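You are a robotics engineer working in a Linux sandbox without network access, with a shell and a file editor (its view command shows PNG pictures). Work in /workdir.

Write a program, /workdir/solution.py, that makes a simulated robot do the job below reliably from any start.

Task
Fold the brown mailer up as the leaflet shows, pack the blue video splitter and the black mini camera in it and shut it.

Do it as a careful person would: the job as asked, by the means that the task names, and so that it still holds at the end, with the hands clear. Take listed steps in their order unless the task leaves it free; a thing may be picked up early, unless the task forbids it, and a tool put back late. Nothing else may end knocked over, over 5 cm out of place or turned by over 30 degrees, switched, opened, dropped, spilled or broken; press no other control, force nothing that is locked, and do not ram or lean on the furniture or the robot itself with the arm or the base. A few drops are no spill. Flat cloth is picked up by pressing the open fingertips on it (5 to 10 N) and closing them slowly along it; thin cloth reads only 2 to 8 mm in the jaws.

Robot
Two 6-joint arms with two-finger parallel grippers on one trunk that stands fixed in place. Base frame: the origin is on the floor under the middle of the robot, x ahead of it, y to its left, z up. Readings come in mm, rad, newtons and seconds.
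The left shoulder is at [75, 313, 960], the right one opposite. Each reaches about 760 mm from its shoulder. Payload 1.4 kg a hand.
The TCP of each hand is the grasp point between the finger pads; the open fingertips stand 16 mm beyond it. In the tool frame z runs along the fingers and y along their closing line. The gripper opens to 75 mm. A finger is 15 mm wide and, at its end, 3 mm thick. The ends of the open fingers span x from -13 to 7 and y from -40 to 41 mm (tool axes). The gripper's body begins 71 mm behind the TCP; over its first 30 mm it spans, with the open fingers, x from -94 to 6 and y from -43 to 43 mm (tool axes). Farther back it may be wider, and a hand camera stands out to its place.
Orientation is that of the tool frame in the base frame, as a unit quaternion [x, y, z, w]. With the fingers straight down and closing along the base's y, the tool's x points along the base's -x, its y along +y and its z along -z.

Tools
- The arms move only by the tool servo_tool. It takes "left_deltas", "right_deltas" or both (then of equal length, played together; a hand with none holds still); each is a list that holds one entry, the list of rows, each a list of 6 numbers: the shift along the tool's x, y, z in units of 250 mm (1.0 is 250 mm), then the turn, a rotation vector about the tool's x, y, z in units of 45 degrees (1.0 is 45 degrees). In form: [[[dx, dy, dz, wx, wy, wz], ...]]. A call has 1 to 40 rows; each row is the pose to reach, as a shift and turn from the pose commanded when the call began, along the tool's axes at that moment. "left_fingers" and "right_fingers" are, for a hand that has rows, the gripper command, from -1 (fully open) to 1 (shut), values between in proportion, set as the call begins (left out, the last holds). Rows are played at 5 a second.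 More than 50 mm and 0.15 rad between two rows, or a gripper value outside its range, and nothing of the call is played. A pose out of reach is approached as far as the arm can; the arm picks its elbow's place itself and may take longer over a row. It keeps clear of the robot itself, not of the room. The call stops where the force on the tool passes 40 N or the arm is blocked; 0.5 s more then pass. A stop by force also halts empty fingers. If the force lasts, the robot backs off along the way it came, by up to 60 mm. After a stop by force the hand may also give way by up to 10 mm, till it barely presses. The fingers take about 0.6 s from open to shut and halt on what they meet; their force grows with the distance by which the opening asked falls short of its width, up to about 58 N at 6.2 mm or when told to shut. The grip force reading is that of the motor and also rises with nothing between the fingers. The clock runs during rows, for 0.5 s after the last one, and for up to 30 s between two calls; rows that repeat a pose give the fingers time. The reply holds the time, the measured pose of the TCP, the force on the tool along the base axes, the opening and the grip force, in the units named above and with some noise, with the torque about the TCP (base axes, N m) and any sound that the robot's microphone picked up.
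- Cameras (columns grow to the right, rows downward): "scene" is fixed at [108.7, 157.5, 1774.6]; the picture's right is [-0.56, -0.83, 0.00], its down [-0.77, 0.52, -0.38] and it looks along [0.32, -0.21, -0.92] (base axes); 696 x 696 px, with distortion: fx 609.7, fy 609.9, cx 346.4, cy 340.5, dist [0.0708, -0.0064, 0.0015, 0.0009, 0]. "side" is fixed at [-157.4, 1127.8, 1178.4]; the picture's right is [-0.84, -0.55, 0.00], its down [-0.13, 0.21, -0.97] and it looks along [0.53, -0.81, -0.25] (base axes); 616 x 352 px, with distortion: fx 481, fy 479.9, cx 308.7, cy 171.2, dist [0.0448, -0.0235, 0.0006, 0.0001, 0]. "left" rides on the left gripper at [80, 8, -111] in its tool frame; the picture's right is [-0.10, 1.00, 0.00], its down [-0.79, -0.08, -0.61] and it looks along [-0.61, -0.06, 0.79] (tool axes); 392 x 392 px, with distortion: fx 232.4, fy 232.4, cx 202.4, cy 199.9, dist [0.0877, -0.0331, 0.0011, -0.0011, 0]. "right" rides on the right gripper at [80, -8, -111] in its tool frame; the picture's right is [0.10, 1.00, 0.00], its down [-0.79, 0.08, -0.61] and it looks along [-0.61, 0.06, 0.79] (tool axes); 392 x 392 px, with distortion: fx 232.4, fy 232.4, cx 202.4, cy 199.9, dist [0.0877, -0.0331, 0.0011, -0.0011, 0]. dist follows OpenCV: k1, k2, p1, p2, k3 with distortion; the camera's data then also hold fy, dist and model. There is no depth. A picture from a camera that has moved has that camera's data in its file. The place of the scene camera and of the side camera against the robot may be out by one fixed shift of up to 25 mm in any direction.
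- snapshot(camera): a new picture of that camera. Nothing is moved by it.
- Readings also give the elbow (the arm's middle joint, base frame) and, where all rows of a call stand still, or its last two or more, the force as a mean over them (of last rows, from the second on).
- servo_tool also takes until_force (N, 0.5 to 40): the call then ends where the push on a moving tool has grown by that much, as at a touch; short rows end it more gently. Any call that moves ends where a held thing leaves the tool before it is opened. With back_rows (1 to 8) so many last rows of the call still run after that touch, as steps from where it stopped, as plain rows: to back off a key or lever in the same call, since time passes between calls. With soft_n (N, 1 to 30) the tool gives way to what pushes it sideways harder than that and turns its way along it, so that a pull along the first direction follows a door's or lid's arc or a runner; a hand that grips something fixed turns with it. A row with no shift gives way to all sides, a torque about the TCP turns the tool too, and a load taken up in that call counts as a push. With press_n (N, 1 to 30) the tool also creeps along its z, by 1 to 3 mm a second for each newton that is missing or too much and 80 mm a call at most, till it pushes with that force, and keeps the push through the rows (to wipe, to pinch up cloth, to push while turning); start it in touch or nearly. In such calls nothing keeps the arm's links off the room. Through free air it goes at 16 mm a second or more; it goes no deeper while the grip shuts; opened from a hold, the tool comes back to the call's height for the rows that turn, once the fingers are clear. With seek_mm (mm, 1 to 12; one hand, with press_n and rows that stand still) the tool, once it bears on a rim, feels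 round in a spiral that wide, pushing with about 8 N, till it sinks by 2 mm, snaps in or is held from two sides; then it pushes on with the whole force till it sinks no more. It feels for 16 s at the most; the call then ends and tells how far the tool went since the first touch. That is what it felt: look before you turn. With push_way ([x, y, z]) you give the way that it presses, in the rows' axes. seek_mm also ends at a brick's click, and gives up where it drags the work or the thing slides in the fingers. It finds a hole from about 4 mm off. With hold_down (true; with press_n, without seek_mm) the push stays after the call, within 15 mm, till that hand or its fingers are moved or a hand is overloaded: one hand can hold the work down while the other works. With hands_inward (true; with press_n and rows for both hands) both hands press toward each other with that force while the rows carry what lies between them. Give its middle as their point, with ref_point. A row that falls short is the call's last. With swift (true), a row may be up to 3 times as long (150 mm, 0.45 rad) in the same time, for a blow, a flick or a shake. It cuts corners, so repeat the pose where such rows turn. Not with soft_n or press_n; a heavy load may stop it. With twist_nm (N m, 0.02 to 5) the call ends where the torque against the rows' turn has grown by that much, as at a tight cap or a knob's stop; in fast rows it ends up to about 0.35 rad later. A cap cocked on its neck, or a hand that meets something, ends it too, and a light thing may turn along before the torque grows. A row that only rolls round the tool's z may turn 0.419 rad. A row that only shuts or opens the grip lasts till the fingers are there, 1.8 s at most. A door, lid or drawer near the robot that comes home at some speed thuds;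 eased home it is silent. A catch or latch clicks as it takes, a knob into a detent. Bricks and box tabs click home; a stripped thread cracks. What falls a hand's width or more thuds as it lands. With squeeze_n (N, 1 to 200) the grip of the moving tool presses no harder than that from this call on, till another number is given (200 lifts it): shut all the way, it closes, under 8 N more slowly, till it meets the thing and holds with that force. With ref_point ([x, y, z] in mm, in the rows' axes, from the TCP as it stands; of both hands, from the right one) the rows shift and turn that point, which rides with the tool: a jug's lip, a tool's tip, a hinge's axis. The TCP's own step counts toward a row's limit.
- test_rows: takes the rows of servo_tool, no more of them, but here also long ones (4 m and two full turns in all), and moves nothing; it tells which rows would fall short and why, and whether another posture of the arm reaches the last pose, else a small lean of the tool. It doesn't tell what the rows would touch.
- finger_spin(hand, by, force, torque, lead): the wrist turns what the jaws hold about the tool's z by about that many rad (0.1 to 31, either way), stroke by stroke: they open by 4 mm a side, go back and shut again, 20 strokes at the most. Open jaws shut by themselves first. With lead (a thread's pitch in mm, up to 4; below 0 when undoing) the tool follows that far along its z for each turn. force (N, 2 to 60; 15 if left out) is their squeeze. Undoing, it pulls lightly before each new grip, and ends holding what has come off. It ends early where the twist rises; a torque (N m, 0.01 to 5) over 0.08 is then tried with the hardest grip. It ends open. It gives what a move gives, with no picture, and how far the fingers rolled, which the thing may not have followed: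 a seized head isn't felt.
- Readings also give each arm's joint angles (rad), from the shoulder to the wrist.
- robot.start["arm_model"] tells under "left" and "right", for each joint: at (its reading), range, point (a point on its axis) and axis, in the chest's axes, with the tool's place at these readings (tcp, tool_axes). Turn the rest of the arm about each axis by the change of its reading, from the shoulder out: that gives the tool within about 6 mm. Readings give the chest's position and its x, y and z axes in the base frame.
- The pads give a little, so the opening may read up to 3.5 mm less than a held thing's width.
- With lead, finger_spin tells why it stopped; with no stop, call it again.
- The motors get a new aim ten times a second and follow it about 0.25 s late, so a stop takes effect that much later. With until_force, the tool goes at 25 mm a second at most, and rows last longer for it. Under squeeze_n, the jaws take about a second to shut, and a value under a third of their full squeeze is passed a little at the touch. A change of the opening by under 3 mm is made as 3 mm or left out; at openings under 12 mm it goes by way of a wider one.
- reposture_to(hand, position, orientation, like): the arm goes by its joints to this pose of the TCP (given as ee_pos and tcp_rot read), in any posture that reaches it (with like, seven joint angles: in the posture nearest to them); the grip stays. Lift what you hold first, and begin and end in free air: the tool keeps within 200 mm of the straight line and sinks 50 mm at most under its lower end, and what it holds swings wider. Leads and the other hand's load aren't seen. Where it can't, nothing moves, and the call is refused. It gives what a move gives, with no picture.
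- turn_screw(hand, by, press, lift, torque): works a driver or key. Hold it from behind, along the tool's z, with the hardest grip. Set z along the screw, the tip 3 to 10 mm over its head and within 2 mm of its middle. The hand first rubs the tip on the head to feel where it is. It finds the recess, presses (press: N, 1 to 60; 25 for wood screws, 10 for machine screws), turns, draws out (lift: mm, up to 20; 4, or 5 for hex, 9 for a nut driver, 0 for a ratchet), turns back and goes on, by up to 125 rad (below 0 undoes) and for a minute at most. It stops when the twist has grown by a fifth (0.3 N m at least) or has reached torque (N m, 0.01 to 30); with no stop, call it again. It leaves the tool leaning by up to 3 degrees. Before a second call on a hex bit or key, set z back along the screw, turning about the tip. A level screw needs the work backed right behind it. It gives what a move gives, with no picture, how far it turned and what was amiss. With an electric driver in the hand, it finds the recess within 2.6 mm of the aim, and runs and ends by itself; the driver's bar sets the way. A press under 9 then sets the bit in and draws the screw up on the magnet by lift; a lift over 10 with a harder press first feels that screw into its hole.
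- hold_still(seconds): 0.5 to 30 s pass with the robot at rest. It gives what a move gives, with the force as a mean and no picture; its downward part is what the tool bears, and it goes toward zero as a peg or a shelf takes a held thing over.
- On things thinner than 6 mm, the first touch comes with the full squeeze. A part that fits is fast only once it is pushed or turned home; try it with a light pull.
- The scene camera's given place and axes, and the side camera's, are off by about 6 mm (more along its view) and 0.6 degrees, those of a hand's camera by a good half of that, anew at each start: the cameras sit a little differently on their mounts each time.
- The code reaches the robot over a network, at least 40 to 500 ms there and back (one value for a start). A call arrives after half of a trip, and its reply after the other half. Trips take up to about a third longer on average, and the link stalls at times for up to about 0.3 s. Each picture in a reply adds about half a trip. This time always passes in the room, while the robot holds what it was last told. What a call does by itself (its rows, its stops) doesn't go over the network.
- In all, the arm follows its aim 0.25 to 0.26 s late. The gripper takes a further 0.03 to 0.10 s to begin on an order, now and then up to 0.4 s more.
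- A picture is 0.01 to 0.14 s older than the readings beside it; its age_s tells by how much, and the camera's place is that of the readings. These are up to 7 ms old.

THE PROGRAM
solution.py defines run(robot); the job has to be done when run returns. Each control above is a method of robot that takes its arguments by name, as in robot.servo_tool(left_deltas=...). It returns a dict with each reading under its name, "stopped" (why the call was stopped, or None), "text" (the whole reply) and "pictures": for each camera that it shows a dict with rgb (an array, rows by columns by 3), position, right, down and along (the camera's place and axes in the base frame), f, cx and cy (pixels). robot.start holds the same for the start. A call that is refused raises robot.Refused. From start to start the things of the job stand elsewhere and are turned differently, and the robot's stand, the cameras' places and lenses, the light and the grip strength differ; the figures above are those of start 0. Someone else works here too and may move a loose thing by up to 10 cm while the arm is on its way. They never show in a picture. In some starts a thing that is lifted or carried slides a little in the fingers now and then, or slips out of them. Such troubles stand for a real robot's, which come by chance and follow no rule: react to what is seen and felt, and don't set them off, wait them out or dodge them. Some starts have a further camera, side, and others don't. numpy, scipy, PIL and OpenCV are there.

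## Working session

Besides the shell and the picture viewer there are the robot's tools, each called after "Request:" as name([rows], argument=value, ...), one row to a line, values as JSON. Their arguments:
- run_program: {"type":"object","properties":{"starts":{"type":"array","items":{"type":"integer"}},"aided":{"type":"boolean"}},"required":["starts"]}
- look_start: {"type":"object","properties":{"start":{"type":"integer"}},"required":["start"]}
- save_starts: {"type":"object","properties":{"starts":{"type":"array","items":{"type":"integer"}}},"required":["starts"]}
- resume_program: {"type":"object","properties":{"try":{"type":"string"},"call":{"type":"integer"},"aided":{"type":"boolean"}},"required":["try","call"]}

Start 0 reads:
time_s: 0.0
left_ee_pos: [239.0, 488.3, 994.4]
left_tcp_rot: [-0.002, 1.0, 0.006, -0.001]
left_ft_force: [-0.5, 0.2, 0.2]
left_moment: [0.02, -0.03, -0.01]
left_gripper_width: 75.1
left_grasp_force: 0.1
left_joint angles: [-0.696, 0.07, 0.0, 1.696, 1.37, 1.581, -0.693]
left_elbow: [89.1, 325.0, 1223.0]
right_ee_pos: [282.1, -433.7, 978.1]
right_tcp_rot: [0.001, 1.0, -0.007, -0.002]
right_ft_force: [0.3, 0.0, 0.6]
right_moment: [-0.03, 0.0, 0.02]
right_gripper_width: 75.1
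right_grasp_force: 0.1
right_joint angles: [-0.459, 0.094, 0.0, 1.735, 1.309, 1.585, -0.456]
right_elbow: [100.1, -320.0, 1223.0]
chest position: [-0.1, -0.1, 959.9]
chest axes: [[1.0, -0.0002, 0.0], [0.0002, 1.0, 0.0], [0.0, 0.0, 1.0]]
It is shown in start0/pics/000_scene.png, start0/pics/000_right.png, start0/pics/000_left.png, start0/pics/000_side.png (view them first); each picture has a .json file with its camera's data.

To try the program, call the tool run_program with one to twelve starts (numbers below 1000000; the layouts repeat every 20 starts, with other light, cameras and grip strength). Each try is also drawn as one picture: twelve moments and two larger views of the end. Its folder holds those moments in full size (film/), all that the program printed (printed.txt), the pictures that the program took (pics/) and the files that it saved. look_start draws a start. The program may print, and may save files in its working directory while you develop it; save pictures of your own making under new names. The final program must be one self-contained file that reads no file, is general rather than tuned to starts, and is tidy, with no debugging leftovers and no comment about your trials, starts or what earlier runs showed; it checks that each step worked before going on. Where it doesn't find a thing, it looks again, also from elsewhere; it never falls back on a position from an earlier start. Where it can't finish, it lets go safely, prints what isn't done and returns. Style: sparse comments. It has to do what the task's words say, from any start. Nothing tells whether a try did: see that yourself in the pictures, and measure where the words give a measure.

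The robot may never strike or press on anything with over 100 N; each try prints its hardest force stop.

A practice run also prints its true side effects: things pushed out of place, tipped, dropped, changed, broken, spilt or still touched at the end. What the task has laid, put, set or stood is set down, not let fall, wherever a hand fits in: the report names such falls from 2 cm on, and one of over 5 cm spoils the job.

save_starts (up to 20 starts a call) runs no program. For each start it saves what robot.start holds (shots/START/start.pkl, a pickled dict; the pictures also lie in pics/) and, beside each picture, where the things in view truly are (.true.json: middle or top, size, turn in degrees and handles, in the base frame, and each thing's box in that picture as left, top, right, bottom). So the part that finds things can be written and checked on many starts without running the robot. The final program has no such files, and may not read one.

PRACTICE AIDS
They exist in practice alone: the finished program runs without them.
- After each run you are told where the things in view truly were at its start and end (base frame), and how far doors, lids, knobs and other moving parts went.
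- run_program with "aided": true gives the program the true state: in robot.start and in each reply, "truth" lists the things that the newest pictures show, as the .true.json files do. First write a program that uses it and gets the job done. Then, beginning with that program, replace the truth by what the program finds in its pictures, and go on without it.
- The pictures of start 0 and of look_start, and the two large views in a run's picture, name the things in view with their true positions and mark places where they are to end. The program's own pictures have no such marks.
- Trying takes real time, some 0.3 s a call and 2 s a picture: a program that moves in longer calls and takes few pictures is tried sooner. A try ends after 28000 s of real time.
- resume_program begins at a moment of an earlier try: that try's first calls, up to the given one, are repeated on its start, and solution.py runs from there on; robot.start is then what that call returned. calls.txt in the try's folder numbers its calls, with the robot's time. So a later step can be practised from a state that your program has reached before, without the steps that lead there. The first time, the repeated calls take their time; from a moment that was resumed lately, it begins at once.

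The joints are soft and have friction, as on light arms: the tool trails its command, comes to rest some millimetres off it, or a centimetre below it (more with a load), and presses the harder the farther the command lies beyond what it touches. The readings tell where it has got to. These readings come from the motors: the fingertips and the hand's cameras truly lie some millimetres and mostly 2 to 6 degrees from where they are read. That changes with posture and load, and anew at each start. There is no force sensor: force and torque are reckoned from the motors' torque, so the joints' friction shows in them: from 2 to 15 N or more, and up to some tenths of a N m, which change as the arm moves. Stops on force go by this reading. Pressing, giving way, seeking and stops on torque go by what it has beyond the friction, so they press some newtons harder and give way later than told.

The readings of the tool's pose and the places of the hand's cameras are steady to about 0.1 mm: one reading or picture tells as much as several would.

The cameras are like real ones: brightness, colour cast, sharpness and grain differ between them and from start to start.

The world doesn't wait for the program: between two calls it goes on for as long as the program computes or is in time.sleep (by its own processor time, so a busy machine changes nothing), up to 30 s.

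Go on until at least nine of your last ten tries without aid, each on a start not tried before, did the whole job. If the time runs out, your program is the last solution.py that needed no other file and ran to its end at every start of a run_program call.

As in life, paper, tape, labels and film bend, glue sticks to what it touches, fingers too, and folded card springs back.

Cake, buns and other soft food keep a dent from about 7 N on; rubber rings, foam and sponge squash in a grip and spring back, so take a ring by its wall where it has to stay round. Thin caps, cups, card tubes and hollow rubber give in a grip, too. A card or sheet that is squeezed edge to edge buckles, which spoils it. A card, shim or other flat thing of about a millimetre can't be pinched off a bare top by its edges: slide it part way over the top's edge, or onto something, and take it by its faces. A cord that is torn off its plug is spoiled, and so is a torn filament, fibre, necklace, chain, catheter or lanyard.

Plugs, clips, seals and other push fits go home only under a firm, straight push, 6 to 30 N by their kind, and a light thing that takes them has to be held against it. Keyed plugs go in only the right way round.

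```bash
cd /workdir; ls -laR . | head -50; nproc; free -g; python3 -V
```

```text
.:
total 16
drwxr-xr-x  4 agent agent 4096 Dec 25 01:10 .
drwxr-xr-x 22 root  root  4096 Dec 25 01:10 ..
drwxr-xr-x  2 agent agent 4096 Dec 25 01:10 pics
drwxr-xr-x  3 agent agent 4096 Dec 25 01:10 start0

./pics:
total 8
drwxr-xr-x 2 agent agent 4096 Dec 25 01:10 .
drwxr-xr-x 4 agent agent 4096 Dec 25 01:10 ..

./start0:
total 12
drwxr-xr-x 3 agent agent 4096 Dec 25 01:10 .
drwxr-xr-x 4 agent agent 4096 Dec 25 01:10 ..
drwxr-xr-x 2 agent agent 4096 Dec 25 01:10 pics

./start0/pics:
total 1396
drwxr-xr-x 2 agent agent   4096 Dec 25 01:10 .
drwxr-xr-x 3 agent agent   4096 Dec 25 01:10 ..
-rw-r--r-- 1 agent agent    276 Jan  1  1970 000_left.json
-rw-r--r-- 1 agent agent 228514 Jan  1  1970 000_left.png
-rw-r--r-- 1 agent agent    277 Jan  1  1970 000_right.json
-rw-r--r-- 1 agent agent 232245 Jan  1  1970 000_right.png
-rw-r--r-- 1 agent agent    275 Jan  1  1970 000_scene.json
-rw-r--r-- 1 agent agent 634335 Jan  1  1970 000_scene.png
-rw-r--r-- 1 agent agent    275 Jan  1  1970 000_side.json
-rw-r--r-- 1 agent agent 305641 Jan  1  1970 000_side.png
2
               total        used        free      shared  buff/cache   available
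Mem:               3           0           3           0           0           3
Swap:              0           0           0
Python 3.13.15
```

View /workdir/start0/pics/000_scene.png

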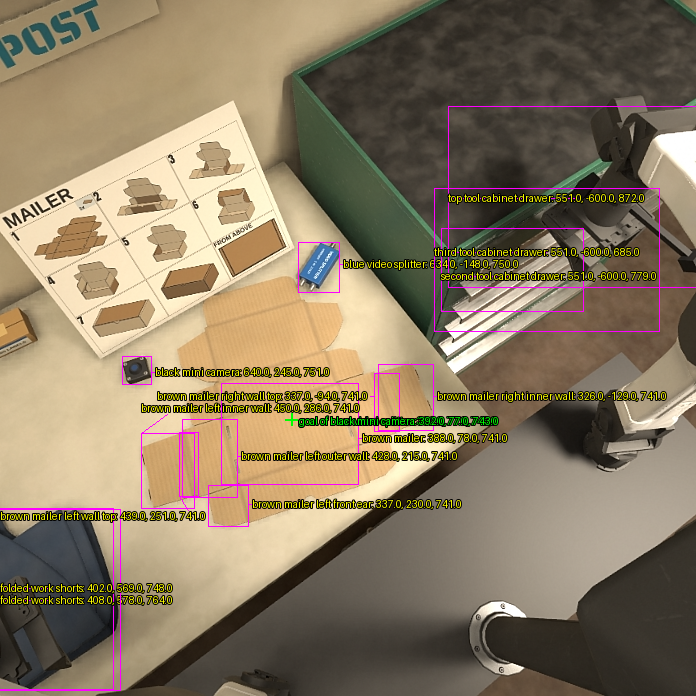

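View /workdir/start0/pics/000_right.png

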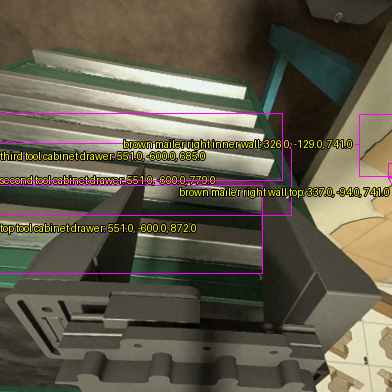

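View /workdir/start0/pics/000_left.png

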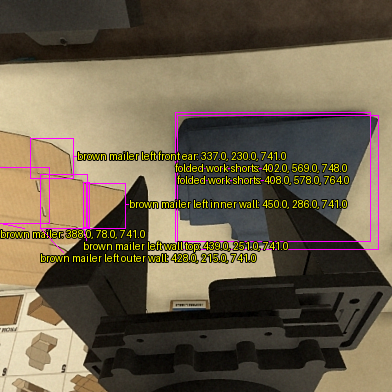

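View /workdir/start0/pics/000_side.png

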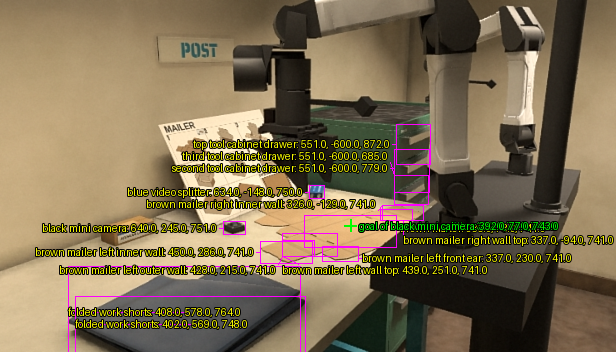

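Request:
save_starts(starts=[0,1,2,3,4,5,6,7,8,9,10,11,12,13,14,15,16,17,18,19])

```text
shots/0: start.pkl, pics/000_scene.true.json, pics/000_right.true.json, pics/000_left.true.json, pics/000_side.true.json
shots/1: start.pkl, pics/000_scene.true.json, pics/000_right.true.json, pics/000_left.true.json, pics/000_side.true.json
shots/2: start.pkl, pics/000_scene.true.json, pics/000_right.true.json, pics/000_left.true.json, pics/000_side.true.json
shots/3: start.pkl, pics/000_scene.true.json, pics/000_right.true.json, pics/000_left.true.json, pics/000_side.true.json
shots/4: start.pkl, pics/000_scene.true.json, pics/000_right.true.json, pics/000_left.true.json, pics/000_side.true.json
shots/5: start.pkl, pics/000_scene.true.json, pics/000_right.true.json, pics/000_left.true.json, pics/000_side.true.json
shots/6: start.pkl, pics/000_scene.true.json, pics/000_right.true.json, pics/000_left.true.json, pics/000_side.true.json
shots/7: start.pkl, pics/000_scene.true.json, pics/000_right.true.json, pics/000_left.true.json, pics/000_side.true.json
shots/8: start.pkl, pics/000_scene.true.json, pics/000_right.true.json, pics/000_left.true.json, pics/000_side.true.json
shots/9: start.pkl, pics/000_scene.true.json, pics/000_right.true.json, pics/000_left.true.json, pics/000_side.true.json
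shots/10: start.pkl, pics/000_scene.true.json, pics/000_right.true.json, pics/000_left.true.json, pics/000_side.true.json
shots/11: start.pkl, pics/000_scene.true.json, pics/000_right.true.json, pics/000_left.true.json, pics/000_side.true.json
shots/12: start.pkl, pics/000_scene.true.json, pics/000_right.true.json, pics/000_left.true.json, pics/000_side.true.json
shots/13: start.pkl, pics/000_scene.true.json, pics/000_right.true.json, pics/000_left.true.json, pics/000_side.true.json
shots/14: start.pkl, pics/000_scene.true.json, pics/000_right.true.json, pics/000_left.true.json, pics/000_side.true.json
shots/15: start.pkl, pics/000_scene.true.json, pics/000_right.true.json, pics/000_left.true.json, pics/000_side.true.json
shots/16: start.pkl, pics/000_scene.true.json, pics/000_right.true.json, pics/000_left.true.json, pics/000_side.true.json
shots/17: start.pkl, pics/000_scene.true.json, pics/000_right.true.json, pics/000_left.true.json, pics/000_side.true.json
shots/18: start.pkl, pics/000_scene.true.json, pics/000_right.true.json, pics/000_left.true.json, pics/000_side.true.json
shots/19: start.pkl, pics/000_scene.true.json, pics/000_right.true.json, pics/000_left.true.json, pics/000_side.true.json
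```

```bash
cd /workdir; cat start0/pics/*.json; ls -R shots | head -40; pip list 2>/dev/null
```

```text
{"position": [157.8, 494.8, 1104.9], "right": [0.0938, 0.9956, 0.0097], "down": [0.7888, -0.0802, 0.6093], "along": [0.6074, -0.0495, -0.7929], "f": 232.4, "cx": 202.4, "cy": 199.9, "fy": 232.4, "dist": [0.0877, -0.0331, 0.0011, -0.0011, 0], "model": "radial", "age_s": 0.042}{"position": [202.0, -439.5, 1089.4], "right": [-0.0944, 0.9955, -0.0155], "down": [0.7893, 0.0843, 0.6081], "along": [0.6066, 0.0453, -0.7937], "f": 232.4, "cx": 202.4, "cy": 199.9, "fy": 232.4, "dist": [0.0877, -0.0331, 0.0011, -0.0011, 0], "model": "radial", "age_s": 0.036}{"position": [108.7, 157.5, 1774.6], "right": [-0.5604, -0.8282, 0.0], "down": [-0.7658, 0.5182, -0.3808], "along": [0.3154, -0.2134, -0.9246], "f": 609.7, "cx": 346.4, "cy": 340.5, "fy": 609.9, "dist": [0.0708, -0.0064, 0.0015, 0.0009, 0], "model": "radial", "age_s": 0.031}{"position": [-157.4, 1127.8, 1178.4], "right": [-0.8375, -0.5464, 0.0], "down": [-0.1349, 0.2068, -0.969], "along": [0.5295, -0.8116, -0.2469], "f": 481.0, "cx": 308.7, "cy": 171.2, "fy": 479.9, "dist": [0.0448, -0.0235, 0.0006, 0.0001, 0], "model": "radial", "age_s": 0.04}shots:
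0
1
10
11
12
13
14
15
16
17
18
19
2
3
4
5
6
7
8
9

shots/0:
pics
start.pkl

shots/0/pics:
000_left.json
000_left.png
000_left.true.json
000_right.json
000_right.png
000_right.true.json
000_scene.json
000_scene.png
000_scene.true.json
000_side.json
000_side.png
000_side.true.json
```

```bash
cd /workdir; python3 -c "
import pickle,json
s=pickle.load(open('shots/0/start.pkl','rb'))
for k,v in s.items():
    if k=='pictures':
        for c,p in v.items(): print(c,{a:(b if a!='rgb' else b.shape) for a,b in p.items()})
    else: print(k,repr(v))
"; cat shots/0/pics/000_scene.true.json; python3 -c "import cv2,scipy,numpy,PIL;print(cv2.__version__,scipy.__version__,numpy.__version__,PIL.__version__)"; python3 -c "import matplotlib"; python3 -c "import mujoco"; which gcc g++ cc
```

```text
stopped None
text 'time_s: 0.0\nleft_ee_pos: [239.0, 488.3, 994.4]\nleft_tcp_rot: [-0.002, 1.0, 0.006, -0.001]\nleft_ft_force: [-0.5, 0.2, 0.2]\nleft_moment: [0.02, -0.03, -0.01]\nleft_gripper_width: 75.1\nleft_grasp_force: 0.1\nleft_joint angles: [-0.696, 0.07, 0.0, 1.696, 1.37, 1.581, -0.693]\nleft_elbow: [89.1, 325.0, 1223.0]\nright_ee_pos: [282.1, -433.7, 978.1]\nright_tcp_rot: [0.001, 1.0, -0.007, -0.002]\nright_ft_force: [0.3, 0.0, 0.6]\nright_moment: [-0.03, 0.0, 0.02]\nright_gripper_width: 75.1\nright_grasp_force: 0.1\nright_joint angles: [-0.459, 0.094, 0.0, 1.735, 1.309, 1.585, -0.456]\nright_elbow: [100.1, -320.0, 1223.0]\nchest position: [-0.1, -0.1, 959.9]\nchest axes: [[1.0, -0.0002, 0.0], [0.0002, 1.0, 0.0], [0.0, 0.0, 1.0]]'
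time_s 0.0
left_ee_pos [239.0, 488.3, 994.4]
left_tcp_rot [-0.002, 1.0, 0.006, -0.001]
left_ft_force [-0.5, 0.2, 0.2]
left_moment [0.02, -0.03, -0.01]
left_gripper_width 75.1
left_grasp_force 0.1
left_joint angles [-0.696, 0.07, 0.0, 1.696, 1.37, 1.581, -0.693]
left_elbow [89.1, 325.0, 1223.0]
right_ee_pos [282.1, -433.7, 978.1]
right_tcp_rot [0.001, 1.0, -0.007, -0.002]
right_ft_force [0.3, 0.0, 0.6]
right_moment [-0.03, 0.0, 0.02]
right_gripper_width 75.1
right_grasp_force 0.1
right_joint angles [-0.459, 0.094, 0.0, 1.735, 1.309, 1.585, -0.456]
right_elbow [100.1, -320.0, 1223.0]
chest position [-0.1, -0.1, 959.9]
chest axes [[1.0, -0.0002, 0.0], [0.0002, 1.0, 0.0], [0.0, 0.0, 1.0]]
scene {'position': array([ 108.7,  157.5, 1774.6]), 'right': array([-0.5604, -0.8282,  0.    ]), 'down': array([-0.7658,  0.5182, -0.3808]), 'along': array([ 0.3154, -0.2134, -0.9246]), 'f': 609.7, 'cx': 346.4, 'cy': 340.5, 'fy': 609.9, 'dist': array([ 0.0708, -0.0064,  0.0015,  0.0009,  0.    ]), 'model': 'radial', 'age_s': 0.031, 'rgb': (696, 696, 3)}
right {'position': array([ 202. , -439.5, 1089.4]), 'right': array([-0.0944,  0.9955, -0.0155]), 'down': array([0.7893, 0.0843, 0.6081]), 'along': array([ 0.6066,  0.0453, -0.7937]), 'f': 232.4, 'cx': 202.4, 'cy': 199.9, 'fy': 232.4, 'dist': array([ 0.0877, -0.0331,  0.0011, -0.0011,  0.    ]), 'model': 'radial', 'age_s': 0.036, 'rgb': (392, 392, 3)}
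left {'position': array([ 157.8,  494.8, 1104.9]), 'right': array([0.0938, 0.9956, 0.0097]), 'down': array([ 0.7888, -0.0802,  0.6093]), 'along': array([ 0.6074, -0.0495, -0.7929]), 'f': 232.4, 'cx': 202.4, 'cy': 199.9, 'fy': 232.4, 'dist': array([ 0.0877, -0.0331,  0.0011, -0.0011,  0.    ]), 'model': 'radial', 'age_s': 0.042, 'rgb': (392, 392, 3)}
side {'position': array([-157.4, 1127.8, 1178.4]), 'right': array([-0.8375, -0.5464,  0.    ]), 'down': array([-0.1349,  0.2068, -0.969 ]), 'along': array([ 0.5295, -0.8116, -0.2469]), 'f': 481.0, 'cx': 308.7, 'cy': 171.2, 'fy': 479.9, 'dist': array([ 0.0448, -0.0235,  0.0006,  0.0001,  0.    ]), 'model': 'radial', 'age_s': 0.04, 'rgb': (352, 616, 3)}
arm_model {'left': {'at': [-0.69621, 0.06946, 0.0, 1.69629, 1.36921, 1.58179, -0.69255], 'range': [[-2.58309, 3.01942], [-1.53589, 2.05949], [0.0, 0.0], [0.03491, 3.05433], [-1.53589, 1.53589], [0.03491, 3.10669], [-2.05949, 2.05949]], 'point': [[60.0, 300.0, -40.9], [75.4, 312.8, 0.0], [75.4, 312.8, 0.0], [89.4, 324.5, 263.4], [282.8, 486.1, 274.8], [313.4, 511.8, 201.1], [283.1, 486.9, 165.5]], 'axis': [[0.0, 0.0, -1.0], [-0.6413, 0.7673, 0.0], [0.0, 0.0, 0.0], [-0.6413, 0.7673, 0.0], [-0.6413, 0.7673, 0.0], [0.7673, 0.6413, 0.0067], [0.0019, -0.0127, 0.9999]], 'slides': [False, False, False, False, False, False, False], 'tcp': [238.8, 488.4, 34.6], 'tool_axes': [[-1.0, -0.0037, 0.0019], [-0.0037, 0.9999, 0.0127], [-0.0019, 0.0127, -0.9999]]}, 'right': {'at': [-0.45902, 0.0939, 0.0, 1.73556, 1.30882, 1.58389, -0.45588], 'range': [[-2.58309, 3.01942], [-1.53589, 2.05949], [0.0, 0.0], [0.03491, 3.05433], [-1.53589, 1.53589], [0.03491, 3.10669], [-2.05949, 2.05949]], 'point': [[60.0, -300.0, -40.9], [77.9, -308.8, 0.0], [77.9, -308.8, 0.0], [100.1, -319.8, 262.8], [326.2, -431.5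, 258.2], [361.8, -449.2, 184.3], [326.3, -432.1, 148.9]], 'axis': [[0.0, 0.0, 1.0], [0.443, 0.8965, 0.0], [0.0, 0.0, 0.0], [0.443, 0.8965, 0.0], [0.443, 0.8965, 0.0], [-0.8965, 0.443, -0.0034], [-0.0027, -0.0133, -0.9999]], 'slides': [False, False, False, False, False, False, False], 'tcp': [282.0, -433.7, 18.0], 'tool_axes': [[-1.0, 0.0031, 0.0027], [0.003, 0.9999, -0.0133], [-0.0027, -0.0133, -0.9999]]}}
{"time_s": 0.0, "things": [{"name": "brown mailer", "centre": [388.0, 78.0, 741.0], "size": [216.0, 118.0, 3.0], "yaw": -107.0, "tilt": 0, "foot_top_z": [740.0, 743.0], "box": [221, 383, 358, 484]}, {"name": "blue video splitter", "centre": [634.0, -148.0, 750.0], "size": [113.0, 44.0, 20.0], "yaw": 117.0, "tilt": 0, "foot_top_z": [740.0, 760.0], "box": [298, 242, 339, 292]}, {"name": "brown mailer inside", "top": [392.0, 77.0, 743.0], "size": [172.0, 91.0], "yaw": -107.0}, {"name": "black mini camera", "centre": [640.0, 245.0, 751.0], "size": [40.0, 40.0, 22.0], "yaw": -14.0, "tilt": 0, "foot_top_z": [740.0, 762.0], "box": [122, 356, 151, 384]}, {"name": "folded work shorts", "centre": [408.0, 578.0, 764.0], "size": [317.0, 278.0, 16.0], "yaw": -89.0, "tilt": 0, "foot_top_z": [753.0, 774.0], "box": [-17, 508, 113, 689]}, {"name": "folded work shorts", "centre": [402.0, 569.0, 748.0], "size": [317.0, 278.0, 16.0], "yaw": -91.0, "tilt": 0, "foot_top_z": [737.0, 758.0], "box": [-17, 509, 120, 690]}, {"name": "top tool cabinet drawer", "centre": [551.0, -600.0, 872.0], "handles": [[388.0, -600.0, 912.0]], "moves": "slides", "axis": [-1.0, 0.0, 0.0], "now": 0.0, "shut_open": [0.0, 375.0], "box": [448, 106, 706, 287]}, {"name": "second tool cabinet drawer", "centre": [551.0, -600.0, 779.0], "handles": [[388.0, -600.0, 819.0]], "moves": "slides", "axis": [-1.0, 0.0, 0.0], "now":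 0.0, "shut_open": [0.0, 375.0], "box": [441, 228, 583, 311]}, {"name": "brown mailer left front ear", "centre": [337.0, 230.0, 741.0], "handles": [[347.0, 249.0, 741.0]], "moves": "turns", "axis": [0.96, -0.28, 0.0], "pivot": [328.0, 206.0, 741.0], "now": -0.0, "shut_open": [90.0, 0.0], "box": [208, 485, 248, 526]}, {"name": "brown mailer left inner wall", "centre": [450.0, 286.0, 741.0], "handles": [[457.0, 311.0, 741.0]], "moves": "turns", "axis": [0.96, -0.28, 0.0], "pivot": [440.0, 254.0, 741.0], "now": 0.0, "shut_open": [90.0, 0.0], "box": [141, 433, 194, 508]}, {"name": "brown mailer right inner wall", "centre": [326.0, -129.0, 741.0], "handles": [[319.0, -154.0, 741.0]], "moves": "turns", "axis": [-0.96, 0.28, 0.0], "pivot": [336.0, -97.0, 741.0], "now": 0.0, "shut_open": [90.0, 0.0], "box": [378, 364, 433, 430]}, {"name": "brown mailer left wall top", "centre": [439.0, 251.0, 741.0], "moves": "turns", "axis": [0.96, -0.28, 0.0], "pivot": [438.0, 247.0, 741.0], "now": 0.0, "shut_open": [90.0, 0.0], "box": [179, 432, 198, 496]}, {"name": "brown mailer left outer wall", "centre": [428.0, 215.0, 741.0], "moves": "turns", "axis": [0.96, -0.28, 0.0], "pivot": [419.0, 182.0, 741.0], "now": -0.0, "shut_open": [90.0, 0.0], "box": [182, 419, 237, 497]}, {"name": "brown mailer right wall top", "centre": [337.0, -94.0, 741.0], "moves": "turns", "axis": [-0.96, 0.28, 0.0], "pivot": [338.0, -91.0, 741.0], "now": 0.0, "shut_open": [90.0, 0.0], "box": [374, 373, 399, 431]}, {"name": "third tool cabinet drawer", "centre": [551.0, -600.0, 685.0], "handles": [[388.0, -600.0, 725.0]], "moves": "slides", "axis": [-1.0, 0.0, 0.0], "now": 0.0, "shut_open": [0.0, 375.0], "box": [434, 188, 659, 331]}]}4.12.0 1.16.1 2.3.5 12.3.0Traceback (most recent call last):
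  File "<string>", line 1, in <module>
    import matplotlib
ModuleNotFoundError: No module named 'matplotlib'
which: no gcc in (/usr/local/sbin:/usr/local/bin:/usr/sbin:/usr/bin:/sbin:/bin)
which: no g++ in (/usr/local/sbin:/usr/local/bin:/usr/sbin:/usr/bin:/sbin:/bin)
which: no cc in (/usr/local/sbin:/usr/local/bin:/usr/sbin:/usr/bin:/sbin:/bin)
```

View /workdir/shots/0/pics/000_scene.png

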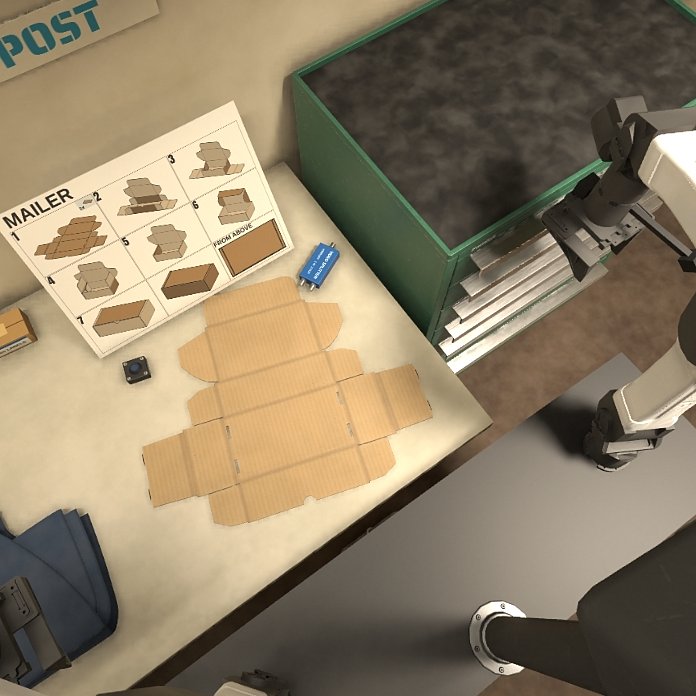

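```bash
cd /workdir; mkdir -p dev v; cat > dev/lib.py <<'E'
import numpy as np, cv2, pickle, json, glob, os
def load(i):
    return pickle.load(open(f'/workdir/shots/{i}/start.pkl','rb'))
def truth(i):
    out={}
    for f in sorted(glob.glob(f'/workdir/shots/{i}/pics/*.true.json')):
        for t in json.load(open(f))['things']: out.setdefault(t['name'],t)
    return out
def project(c,P):
    P=np.asarray(P,float); d=P-np.asarray(c['position'])
    z=d@np.asarray(c['along']); x=d@np.asarray(c['right'])/z; y=d@np.asarray(c['down'])/z
    k1,k2,p1,p2,k3=c.get('dist',[0]*5); r2=x*x+y*y
    s=1+k1*r2+k2*r2*r2+k3*r2**3
    xd=x*s+2*p1*x*y+p2*(r2+2*x*x); yd=y*s+p1*(r2+2*y*y)+2*p2*x*y
    return np.stack([c['f']*xd+c['cx'],c.get('fy',c['f'])*yd+c['cy']],-1)
def rect(c,o,u,v,ur,vr,s=2):
    U,V=np.meshgrid(np.arange(ur[0],ur[1],np.sign(ur[1]-ur[0])/s),np.arange(vr[0],vr[1],np.sign(vr[1]-vr[0])/s))
    P=np.asarray(o)+U[...,None]*np.asarray(u)+V[...,None]*np.asarray(v)
    p=project(c,P).astype(np.float32)
    return cv2.remap(c['rgb'],p[...,0],p[...,1],cv2.INTER_CUBIC)
def save(n,im): cv2.imwrite(n,im[...,::-1] if im.ndim==3 else im)
def loadpic(f):
    c=json.load(open(f.replace('.png','.json'))); c['rgb']=cv2.imread(f)[...,::-1].copy(); return c
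E
cat > dev/a.py <<'E'
from lib import *
s=load(0); c=s['pictures']['scene']
im=c['rgb'][90:370,0:310]
save('../v/leaf.png',cv2.resize(im,None,fx=4,fy=4,interpolation=cv2.INTER_CUBIC))
ims=[]
for i in range(20):
    s=load(i); ims.append(cv2.resize(s['pictures']['scene']['rgb'],(400,400),interpolation=cv2.INTER_AREA))
    t=truth(i)
    print(i,list(s['pictures']),s['pictures']['scene']['rgb'].shape,s['pictures']['scene']['position'],s['pictures']['scene']['f'])
    for n in ['brown mailer','blue video splitter','black mini camera']:
        print('   ',n,t[n]['centre'],t[n]['size'],t[n]['yaw']) if n in t else print('   no',n)
    print('   ',[n for n in t if 'mailer' not in n])
save('../v/all.png',np.vstack([np.hstack(ims[r*5:r*5+5]) for r in range(4)]))
E
cd dev; python3 a.py
```

```text
0 ['scene', 'right', 'left', 'side'] (696, 696, 3) [ 108.7  157.5 1774.6] 609.7
    brown mailer [388.0, 78.0, 741.0] [216.0, 118.0, 3.0] -107.0
    blue video splitter [634.0, -148.0, 750.0] [113.0, 44.0, 20.0] 117.0
    black mini camera [640.0, 245.0, 751.0] [40.0, 40.0, 22.0] -14.0
    ['blue video splitter', 'black mini camera', 'folded work shorts', 'top tool cabinet drawer', 'second tool cabinet drawer', 'third tool cabinet drawer']
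1 ['scene', 'right', 'left', 'side'] (696, 696, 3) [ 121.3 -286.6 2062.6] 929.9
    brown mailer [391.0, 34.0, 741.0] [216.0, 118.0, 3.0] -120.0
    blue video splitter [596.0, -238.0, 750.0] [113.0, 44.0, 20.0] -26.0
    black mini camera [642.0, 243.0, 751.0] [40.0, 40.0, 22.0] -34.0
    ['blue video splitter', 'black mini camera', 'folded work shorts']
2 ['scene', 'right', 'left', 'side'] (696, 696, 3) [ 201.8  -59.3 1754. ] 796.6
    brown mailer [278.0, 110.0, 741.0] [216.0, 118.0, 3.0] -84.0
    blue video splitter [457.0, -160.0, 750.0] [113.0, 44.0, 20.0] -155.0
    black mini camera [500.0, 337.0, 751.0] [40.0, 40.0, 22.0] -38.0
    ['blue video splitter', 'black mini camera', 'folded work shorts']
3 ['scene', 'right', 'left', 'side'] (696, 696, 3) [ 162.6  -80.3 1787.2] 571.7
    brown mailer [355.0, 16.0, 741.0] [216.0, 118.0, 3.0] -100.0
    blue video splitter [595.0, -207.0, 750.0] [113.0, 44.0, 20.0] -154.0
    black mini camera [574.0, 293.0, 751.0] [40.0, 40.0, 22.0] -54.0
    ['blue video splitter', 'black mini camera', 'folded work shorts', 'top tool cabinet drawer', 'second tool cabinet drawer']
4 ['scene', 'right', 'left', 'side'] (696, 696, 3) [ 333.5  137.  1786.5] 795.0
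    brown mailer [441.0, 12.0, 741.0] [216.0, 118.0, 3.0] -61.0
    blue video splitter [674.0, -166.0, 750.0] [113.0, 44.0, 20.0] 27.0
    black mini camera [668.0, 292.0, 751.0] [40.0, 40.0, 22.0] 23.0
    ['blue video splitter', 'black mini camera', 'folded work shorts']
5 ['scene', 'right', 'left', 'side'] (696, 696, 3) [1.0950e+02 1.0000e-01 1.7106e+03] 549.8
    brown mailer [359.0, 89.0, 741.0] [216.0, 118.0, 3.0] -111.0
    blue video splitter [594.0, -208.0, 750.0] [113.0, 44.0, 20.0] 28.0
    black mini camera [640.0, 243.0, 751.0] [40.0, 40.0, 22.0] 33.0
    ['blue video splitter', 'black mini camera', 'top tool cabinet drawer']
6 ['scene', 'right', 'left', 'side'] (696, 696, 3) [ 119.   245.8 1788.8] 760.2
    brown mailer [325.0, 32.0, 741.0] [216.0, 118.0, 3.0] -86.0
    blue video splitter [462.0, -241.0, 750.0] [113.0, 44.0, 20.0] 16.0
    black mini camera [497.0, 252.0, 751.0] [40.0, 40.0, 22.0] -82.0
    ['blue video splitter', 'black mini camera', 'folded work shorts', 'top tool cabinet drawer', 'second tool cabinet drawer']
7 ['scene', 'right', 'left', 'side'] (696, 696, 3) [ 124.6  -48.9 1812.3] 511.6
    brown mailer [297.0, 14.0, 741.0] [216.0, 118.0, 3.0] -108.0
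    blue video splitter [528.0, -193.0, 750.0] [113.0, 44.0, 20.0] 146.0
    black mini camera [570.0, 252.0, 751.0] [40.0, 40.0, 22.0] -87.0
    ['blue video splitter', 'black mini camera', 'folded work shorts', 'top tool cabinet drawer', 'second tool cabinet drawer', 'third tool cabinet drawer']
8 ['scene', 'right', 'left', 'side'] (696, 696, 3) [ 167.8  -70.5 1796. ] 581.4
    brown mailer [315.0, 52.0, 741.0] [216.0, 118.0, 3.0] -102.0
    blue video splitter [575.0, -218.0, 750.0] [113.0, 44.0, 20.0] 172.0
    black mini camera [561.0, 218.0, 751.0] [40.0, 40.0, 22.0] 52.0
    ['blue video splitter', 'black mini camera', 'folded work shorts', 'top tool cabinet drawer', 'second tool cabinet drawer', 'third tool cabinet drawer']
9 ['scene', 'right', 'left', 'side'] (696, 696, 3) [ 128.4 -278.8 1744.8] 740.6
    brown mailer [308.0, -63.0, 741.0] [216.0, 118.0, 3.0] -76.0
    blue video splitter [556.0, -280.0, 750.0] [113.0, 44.0, 20.0] -16.0
    black mini camera [437.0, 182.0, 751.0] [40.0, 40.0, 22.0] 137.0
    ['blue video splitter', 'black mini camera', 'top tool cabinet drawer', 'second tool cabinet drawer']
10 ['scene', 'right', 'left', 'side'] (696, 696, 3) [  95.6  185.5 1796.4] 602.9
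    brown mailer [321.0, 24.0, 741.0] [216.0, 118.0, 3.0] -92.0
    blue video splitter [498.0, -166.0, 750.0] [113.0, 44.0, 20.0] -2.0
    black mini camera [539.0, 335.0, 751.0] [40.0, 40.0, 22.0] -146.0
    ['blue video splitter', 'black mini camera', 'folded work shorts', 'top tool cabinet drawer', 'second tool cabinet drawer', 'third tool cabinet drawer']
11 ['scene', 'right', 'left', 'side'] (696, 696, 3) [  20.7  363.3 2047.3] 929.9
    brown mailer [290.0, -87.0, 741.0] [216.0, 118.0, 3.0] -80.0
    blue video splitter [498.0, -282.0, 750.0] [113.0, 44.0, 20.0] -8.0
    black mini camera [403.0, 159.0, 751.0] [40.0, 40.0, 22.0] 109.0
    ['blue video splitter', 'black mini camera', 'folded work shorts']
12 ['scene', 'right', 'left', 'side'] (696, 696, 3) [ 187.  -251.8 1758.9] 801.3
    brown mailer [329.0, 77.0, 741.0] [216.0, 118.0, 3.0] -100.0
    blue video splitter [557.0, -145.0, 750.0] [113.0, 44.0, 20.0] 21.0
    black mini camera [498.0, 303.0, 751.0] [40.0, 40.0, 22.0] 96.0
    ['blue video splitter', 'black mini camera', 'folded work shorts', 'top tool cabinet drawer', 'second tool cabinet drawer', 'third tool cabinet drawer']
13 ['scene', 'right', 'left', 'side'] (696, 696, 3) [ 179.1  144.1 1819.8] 577.8
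    brown mailer [376.0, 4.0, 741.0] [216.0, 118.0, 3.0] -97.0
    blue video splitter [643.0, -294.0, 750.0] [113.0, 44.0, 20.0] -82.0
    black mini camera [660.0, 191.0, 751.0] [40.0, 40.0, 22.0] 100.0
    ['blue video splitter', 'black mini camera', 'folded work shorts', 'top tool cabinet drawer', 'second tool cabinet drawer', 'third tool cabinet drawer']
14 ['scene', 'right', 'left', 'side'] (696, 696, 3) [ 188.9  261.1 1764.8] 772.6
    brown mailer [342.0, 9.0, 741.0] [216.0, 118.0, 3.0] -75.0
    blue video splitter [620.0, -124.0, 750.0] [113.0, 44.0, 20.0] 54.0
    black mini camera [486.0, 288.0, 751.0] [40.0, 40.0, 22.0] 45.0
    ['blue video splitter', 'black mini camera', 'folded work shorts']
15 ['scene', 'right', 'left', 'side'] (696, 696, 3) [ 228.2   22.6 1807.3] 490.3
    brown mailer [331.0, 102.0, 741.0] [216.0, 118.0, 3.0] -71.0
    blue video splitter [534.0, -201.0, 750.0] [113.0, 44.0, 20.0] -43.0
    black mini camera [622.0, 301.0, 751.0] [40.0, 40.0, 22.0] -115.0
    ['blue video splitter', 'black mini camera', 'folded work shorts', 'top tool cabinet drawer', 'second tool cabinet drawer', 'third tool cabinet drawer']
16 ['scene', 'right', 'left', 'side'] (696, 696, 3) [ 127.5    3.1 1812.8] 653.1
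    brown mailer [378.0, 26.0, 741.0] [216.0, 118.0, 3.0] -106.0
    blue video splitter [544.0, -216.0, 750.0] [113.0, 44.0, 20.0] -139.0
    black mini camera [607.0, 178.0, 751.0] [40.0, 40.0, 22.0] 2.0
    ['blue video splitter', 'black mini camera', 'folded work shorts', 'top tool cabinet drawer', 'second tool cabinet drawer']
17 ['scene', 'right', 'left', 'side'] (696, 696, 3) [ 172.7  -85.7 1769.3] 604.7
    brown mailer [376.0, 7.0, 741.0] [216.0, 118.0, 3.0] -82.0
    blue video splitter [632.0, -157.0, 750.0] [113.0, 44.0, 20.0] -105.0
    black mini camera [455.0, 233.0, 751.0] [40.0, 40.0, 22.0] 6.0
    ['blue video splitter', 'black mini camera', 'top tool cabinet drawer', 'second tool cabinet drawer', 'third tool cabinet drawer']
18 ['scene', 'right', 'left', 'side'] (696, 696, 3) [ 2.107e+02 -1.000e+00  1.833e+03] 483.6
    brown mailer [365.0, 9.0, 741.0] [216.0, 118.0, 3.0] -107.0
    blue video splitter [589.0, -233.0, 750.0] [113.0, 44.0, 20.0] -14.0
    black mini camera [626.0, 153.0, 751.0] [40.0, 40.0, 22.0] 52.0
    ['blue video splitter', 'black mini camera', 'folded work shorts', 'top tool cabinet drawer', 'second tool cabinet drawer', 'third tool cabinet drawer']
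19 ['scene', 'right', 'left', 'side'] (696, 696, 3) [  74.2  -53.8 1766.8] 481.5
    brown mailer [388.0, 49.0, 741.0] [216.0, 118.0, 3.0] -106.0
    blue video splitter [599.0, -200.0, 750.0] [113.0, 44.0, 20.0] 143.0
    black mini camera [556.0, 269.0, 751.0] [40.0, 40.0, 22.0] 23.0
    ['blue video splitter', 'black mini camera', 'folded work shorts', 'top tool cabinet drawer', 'second tool cabinet drawer']
```

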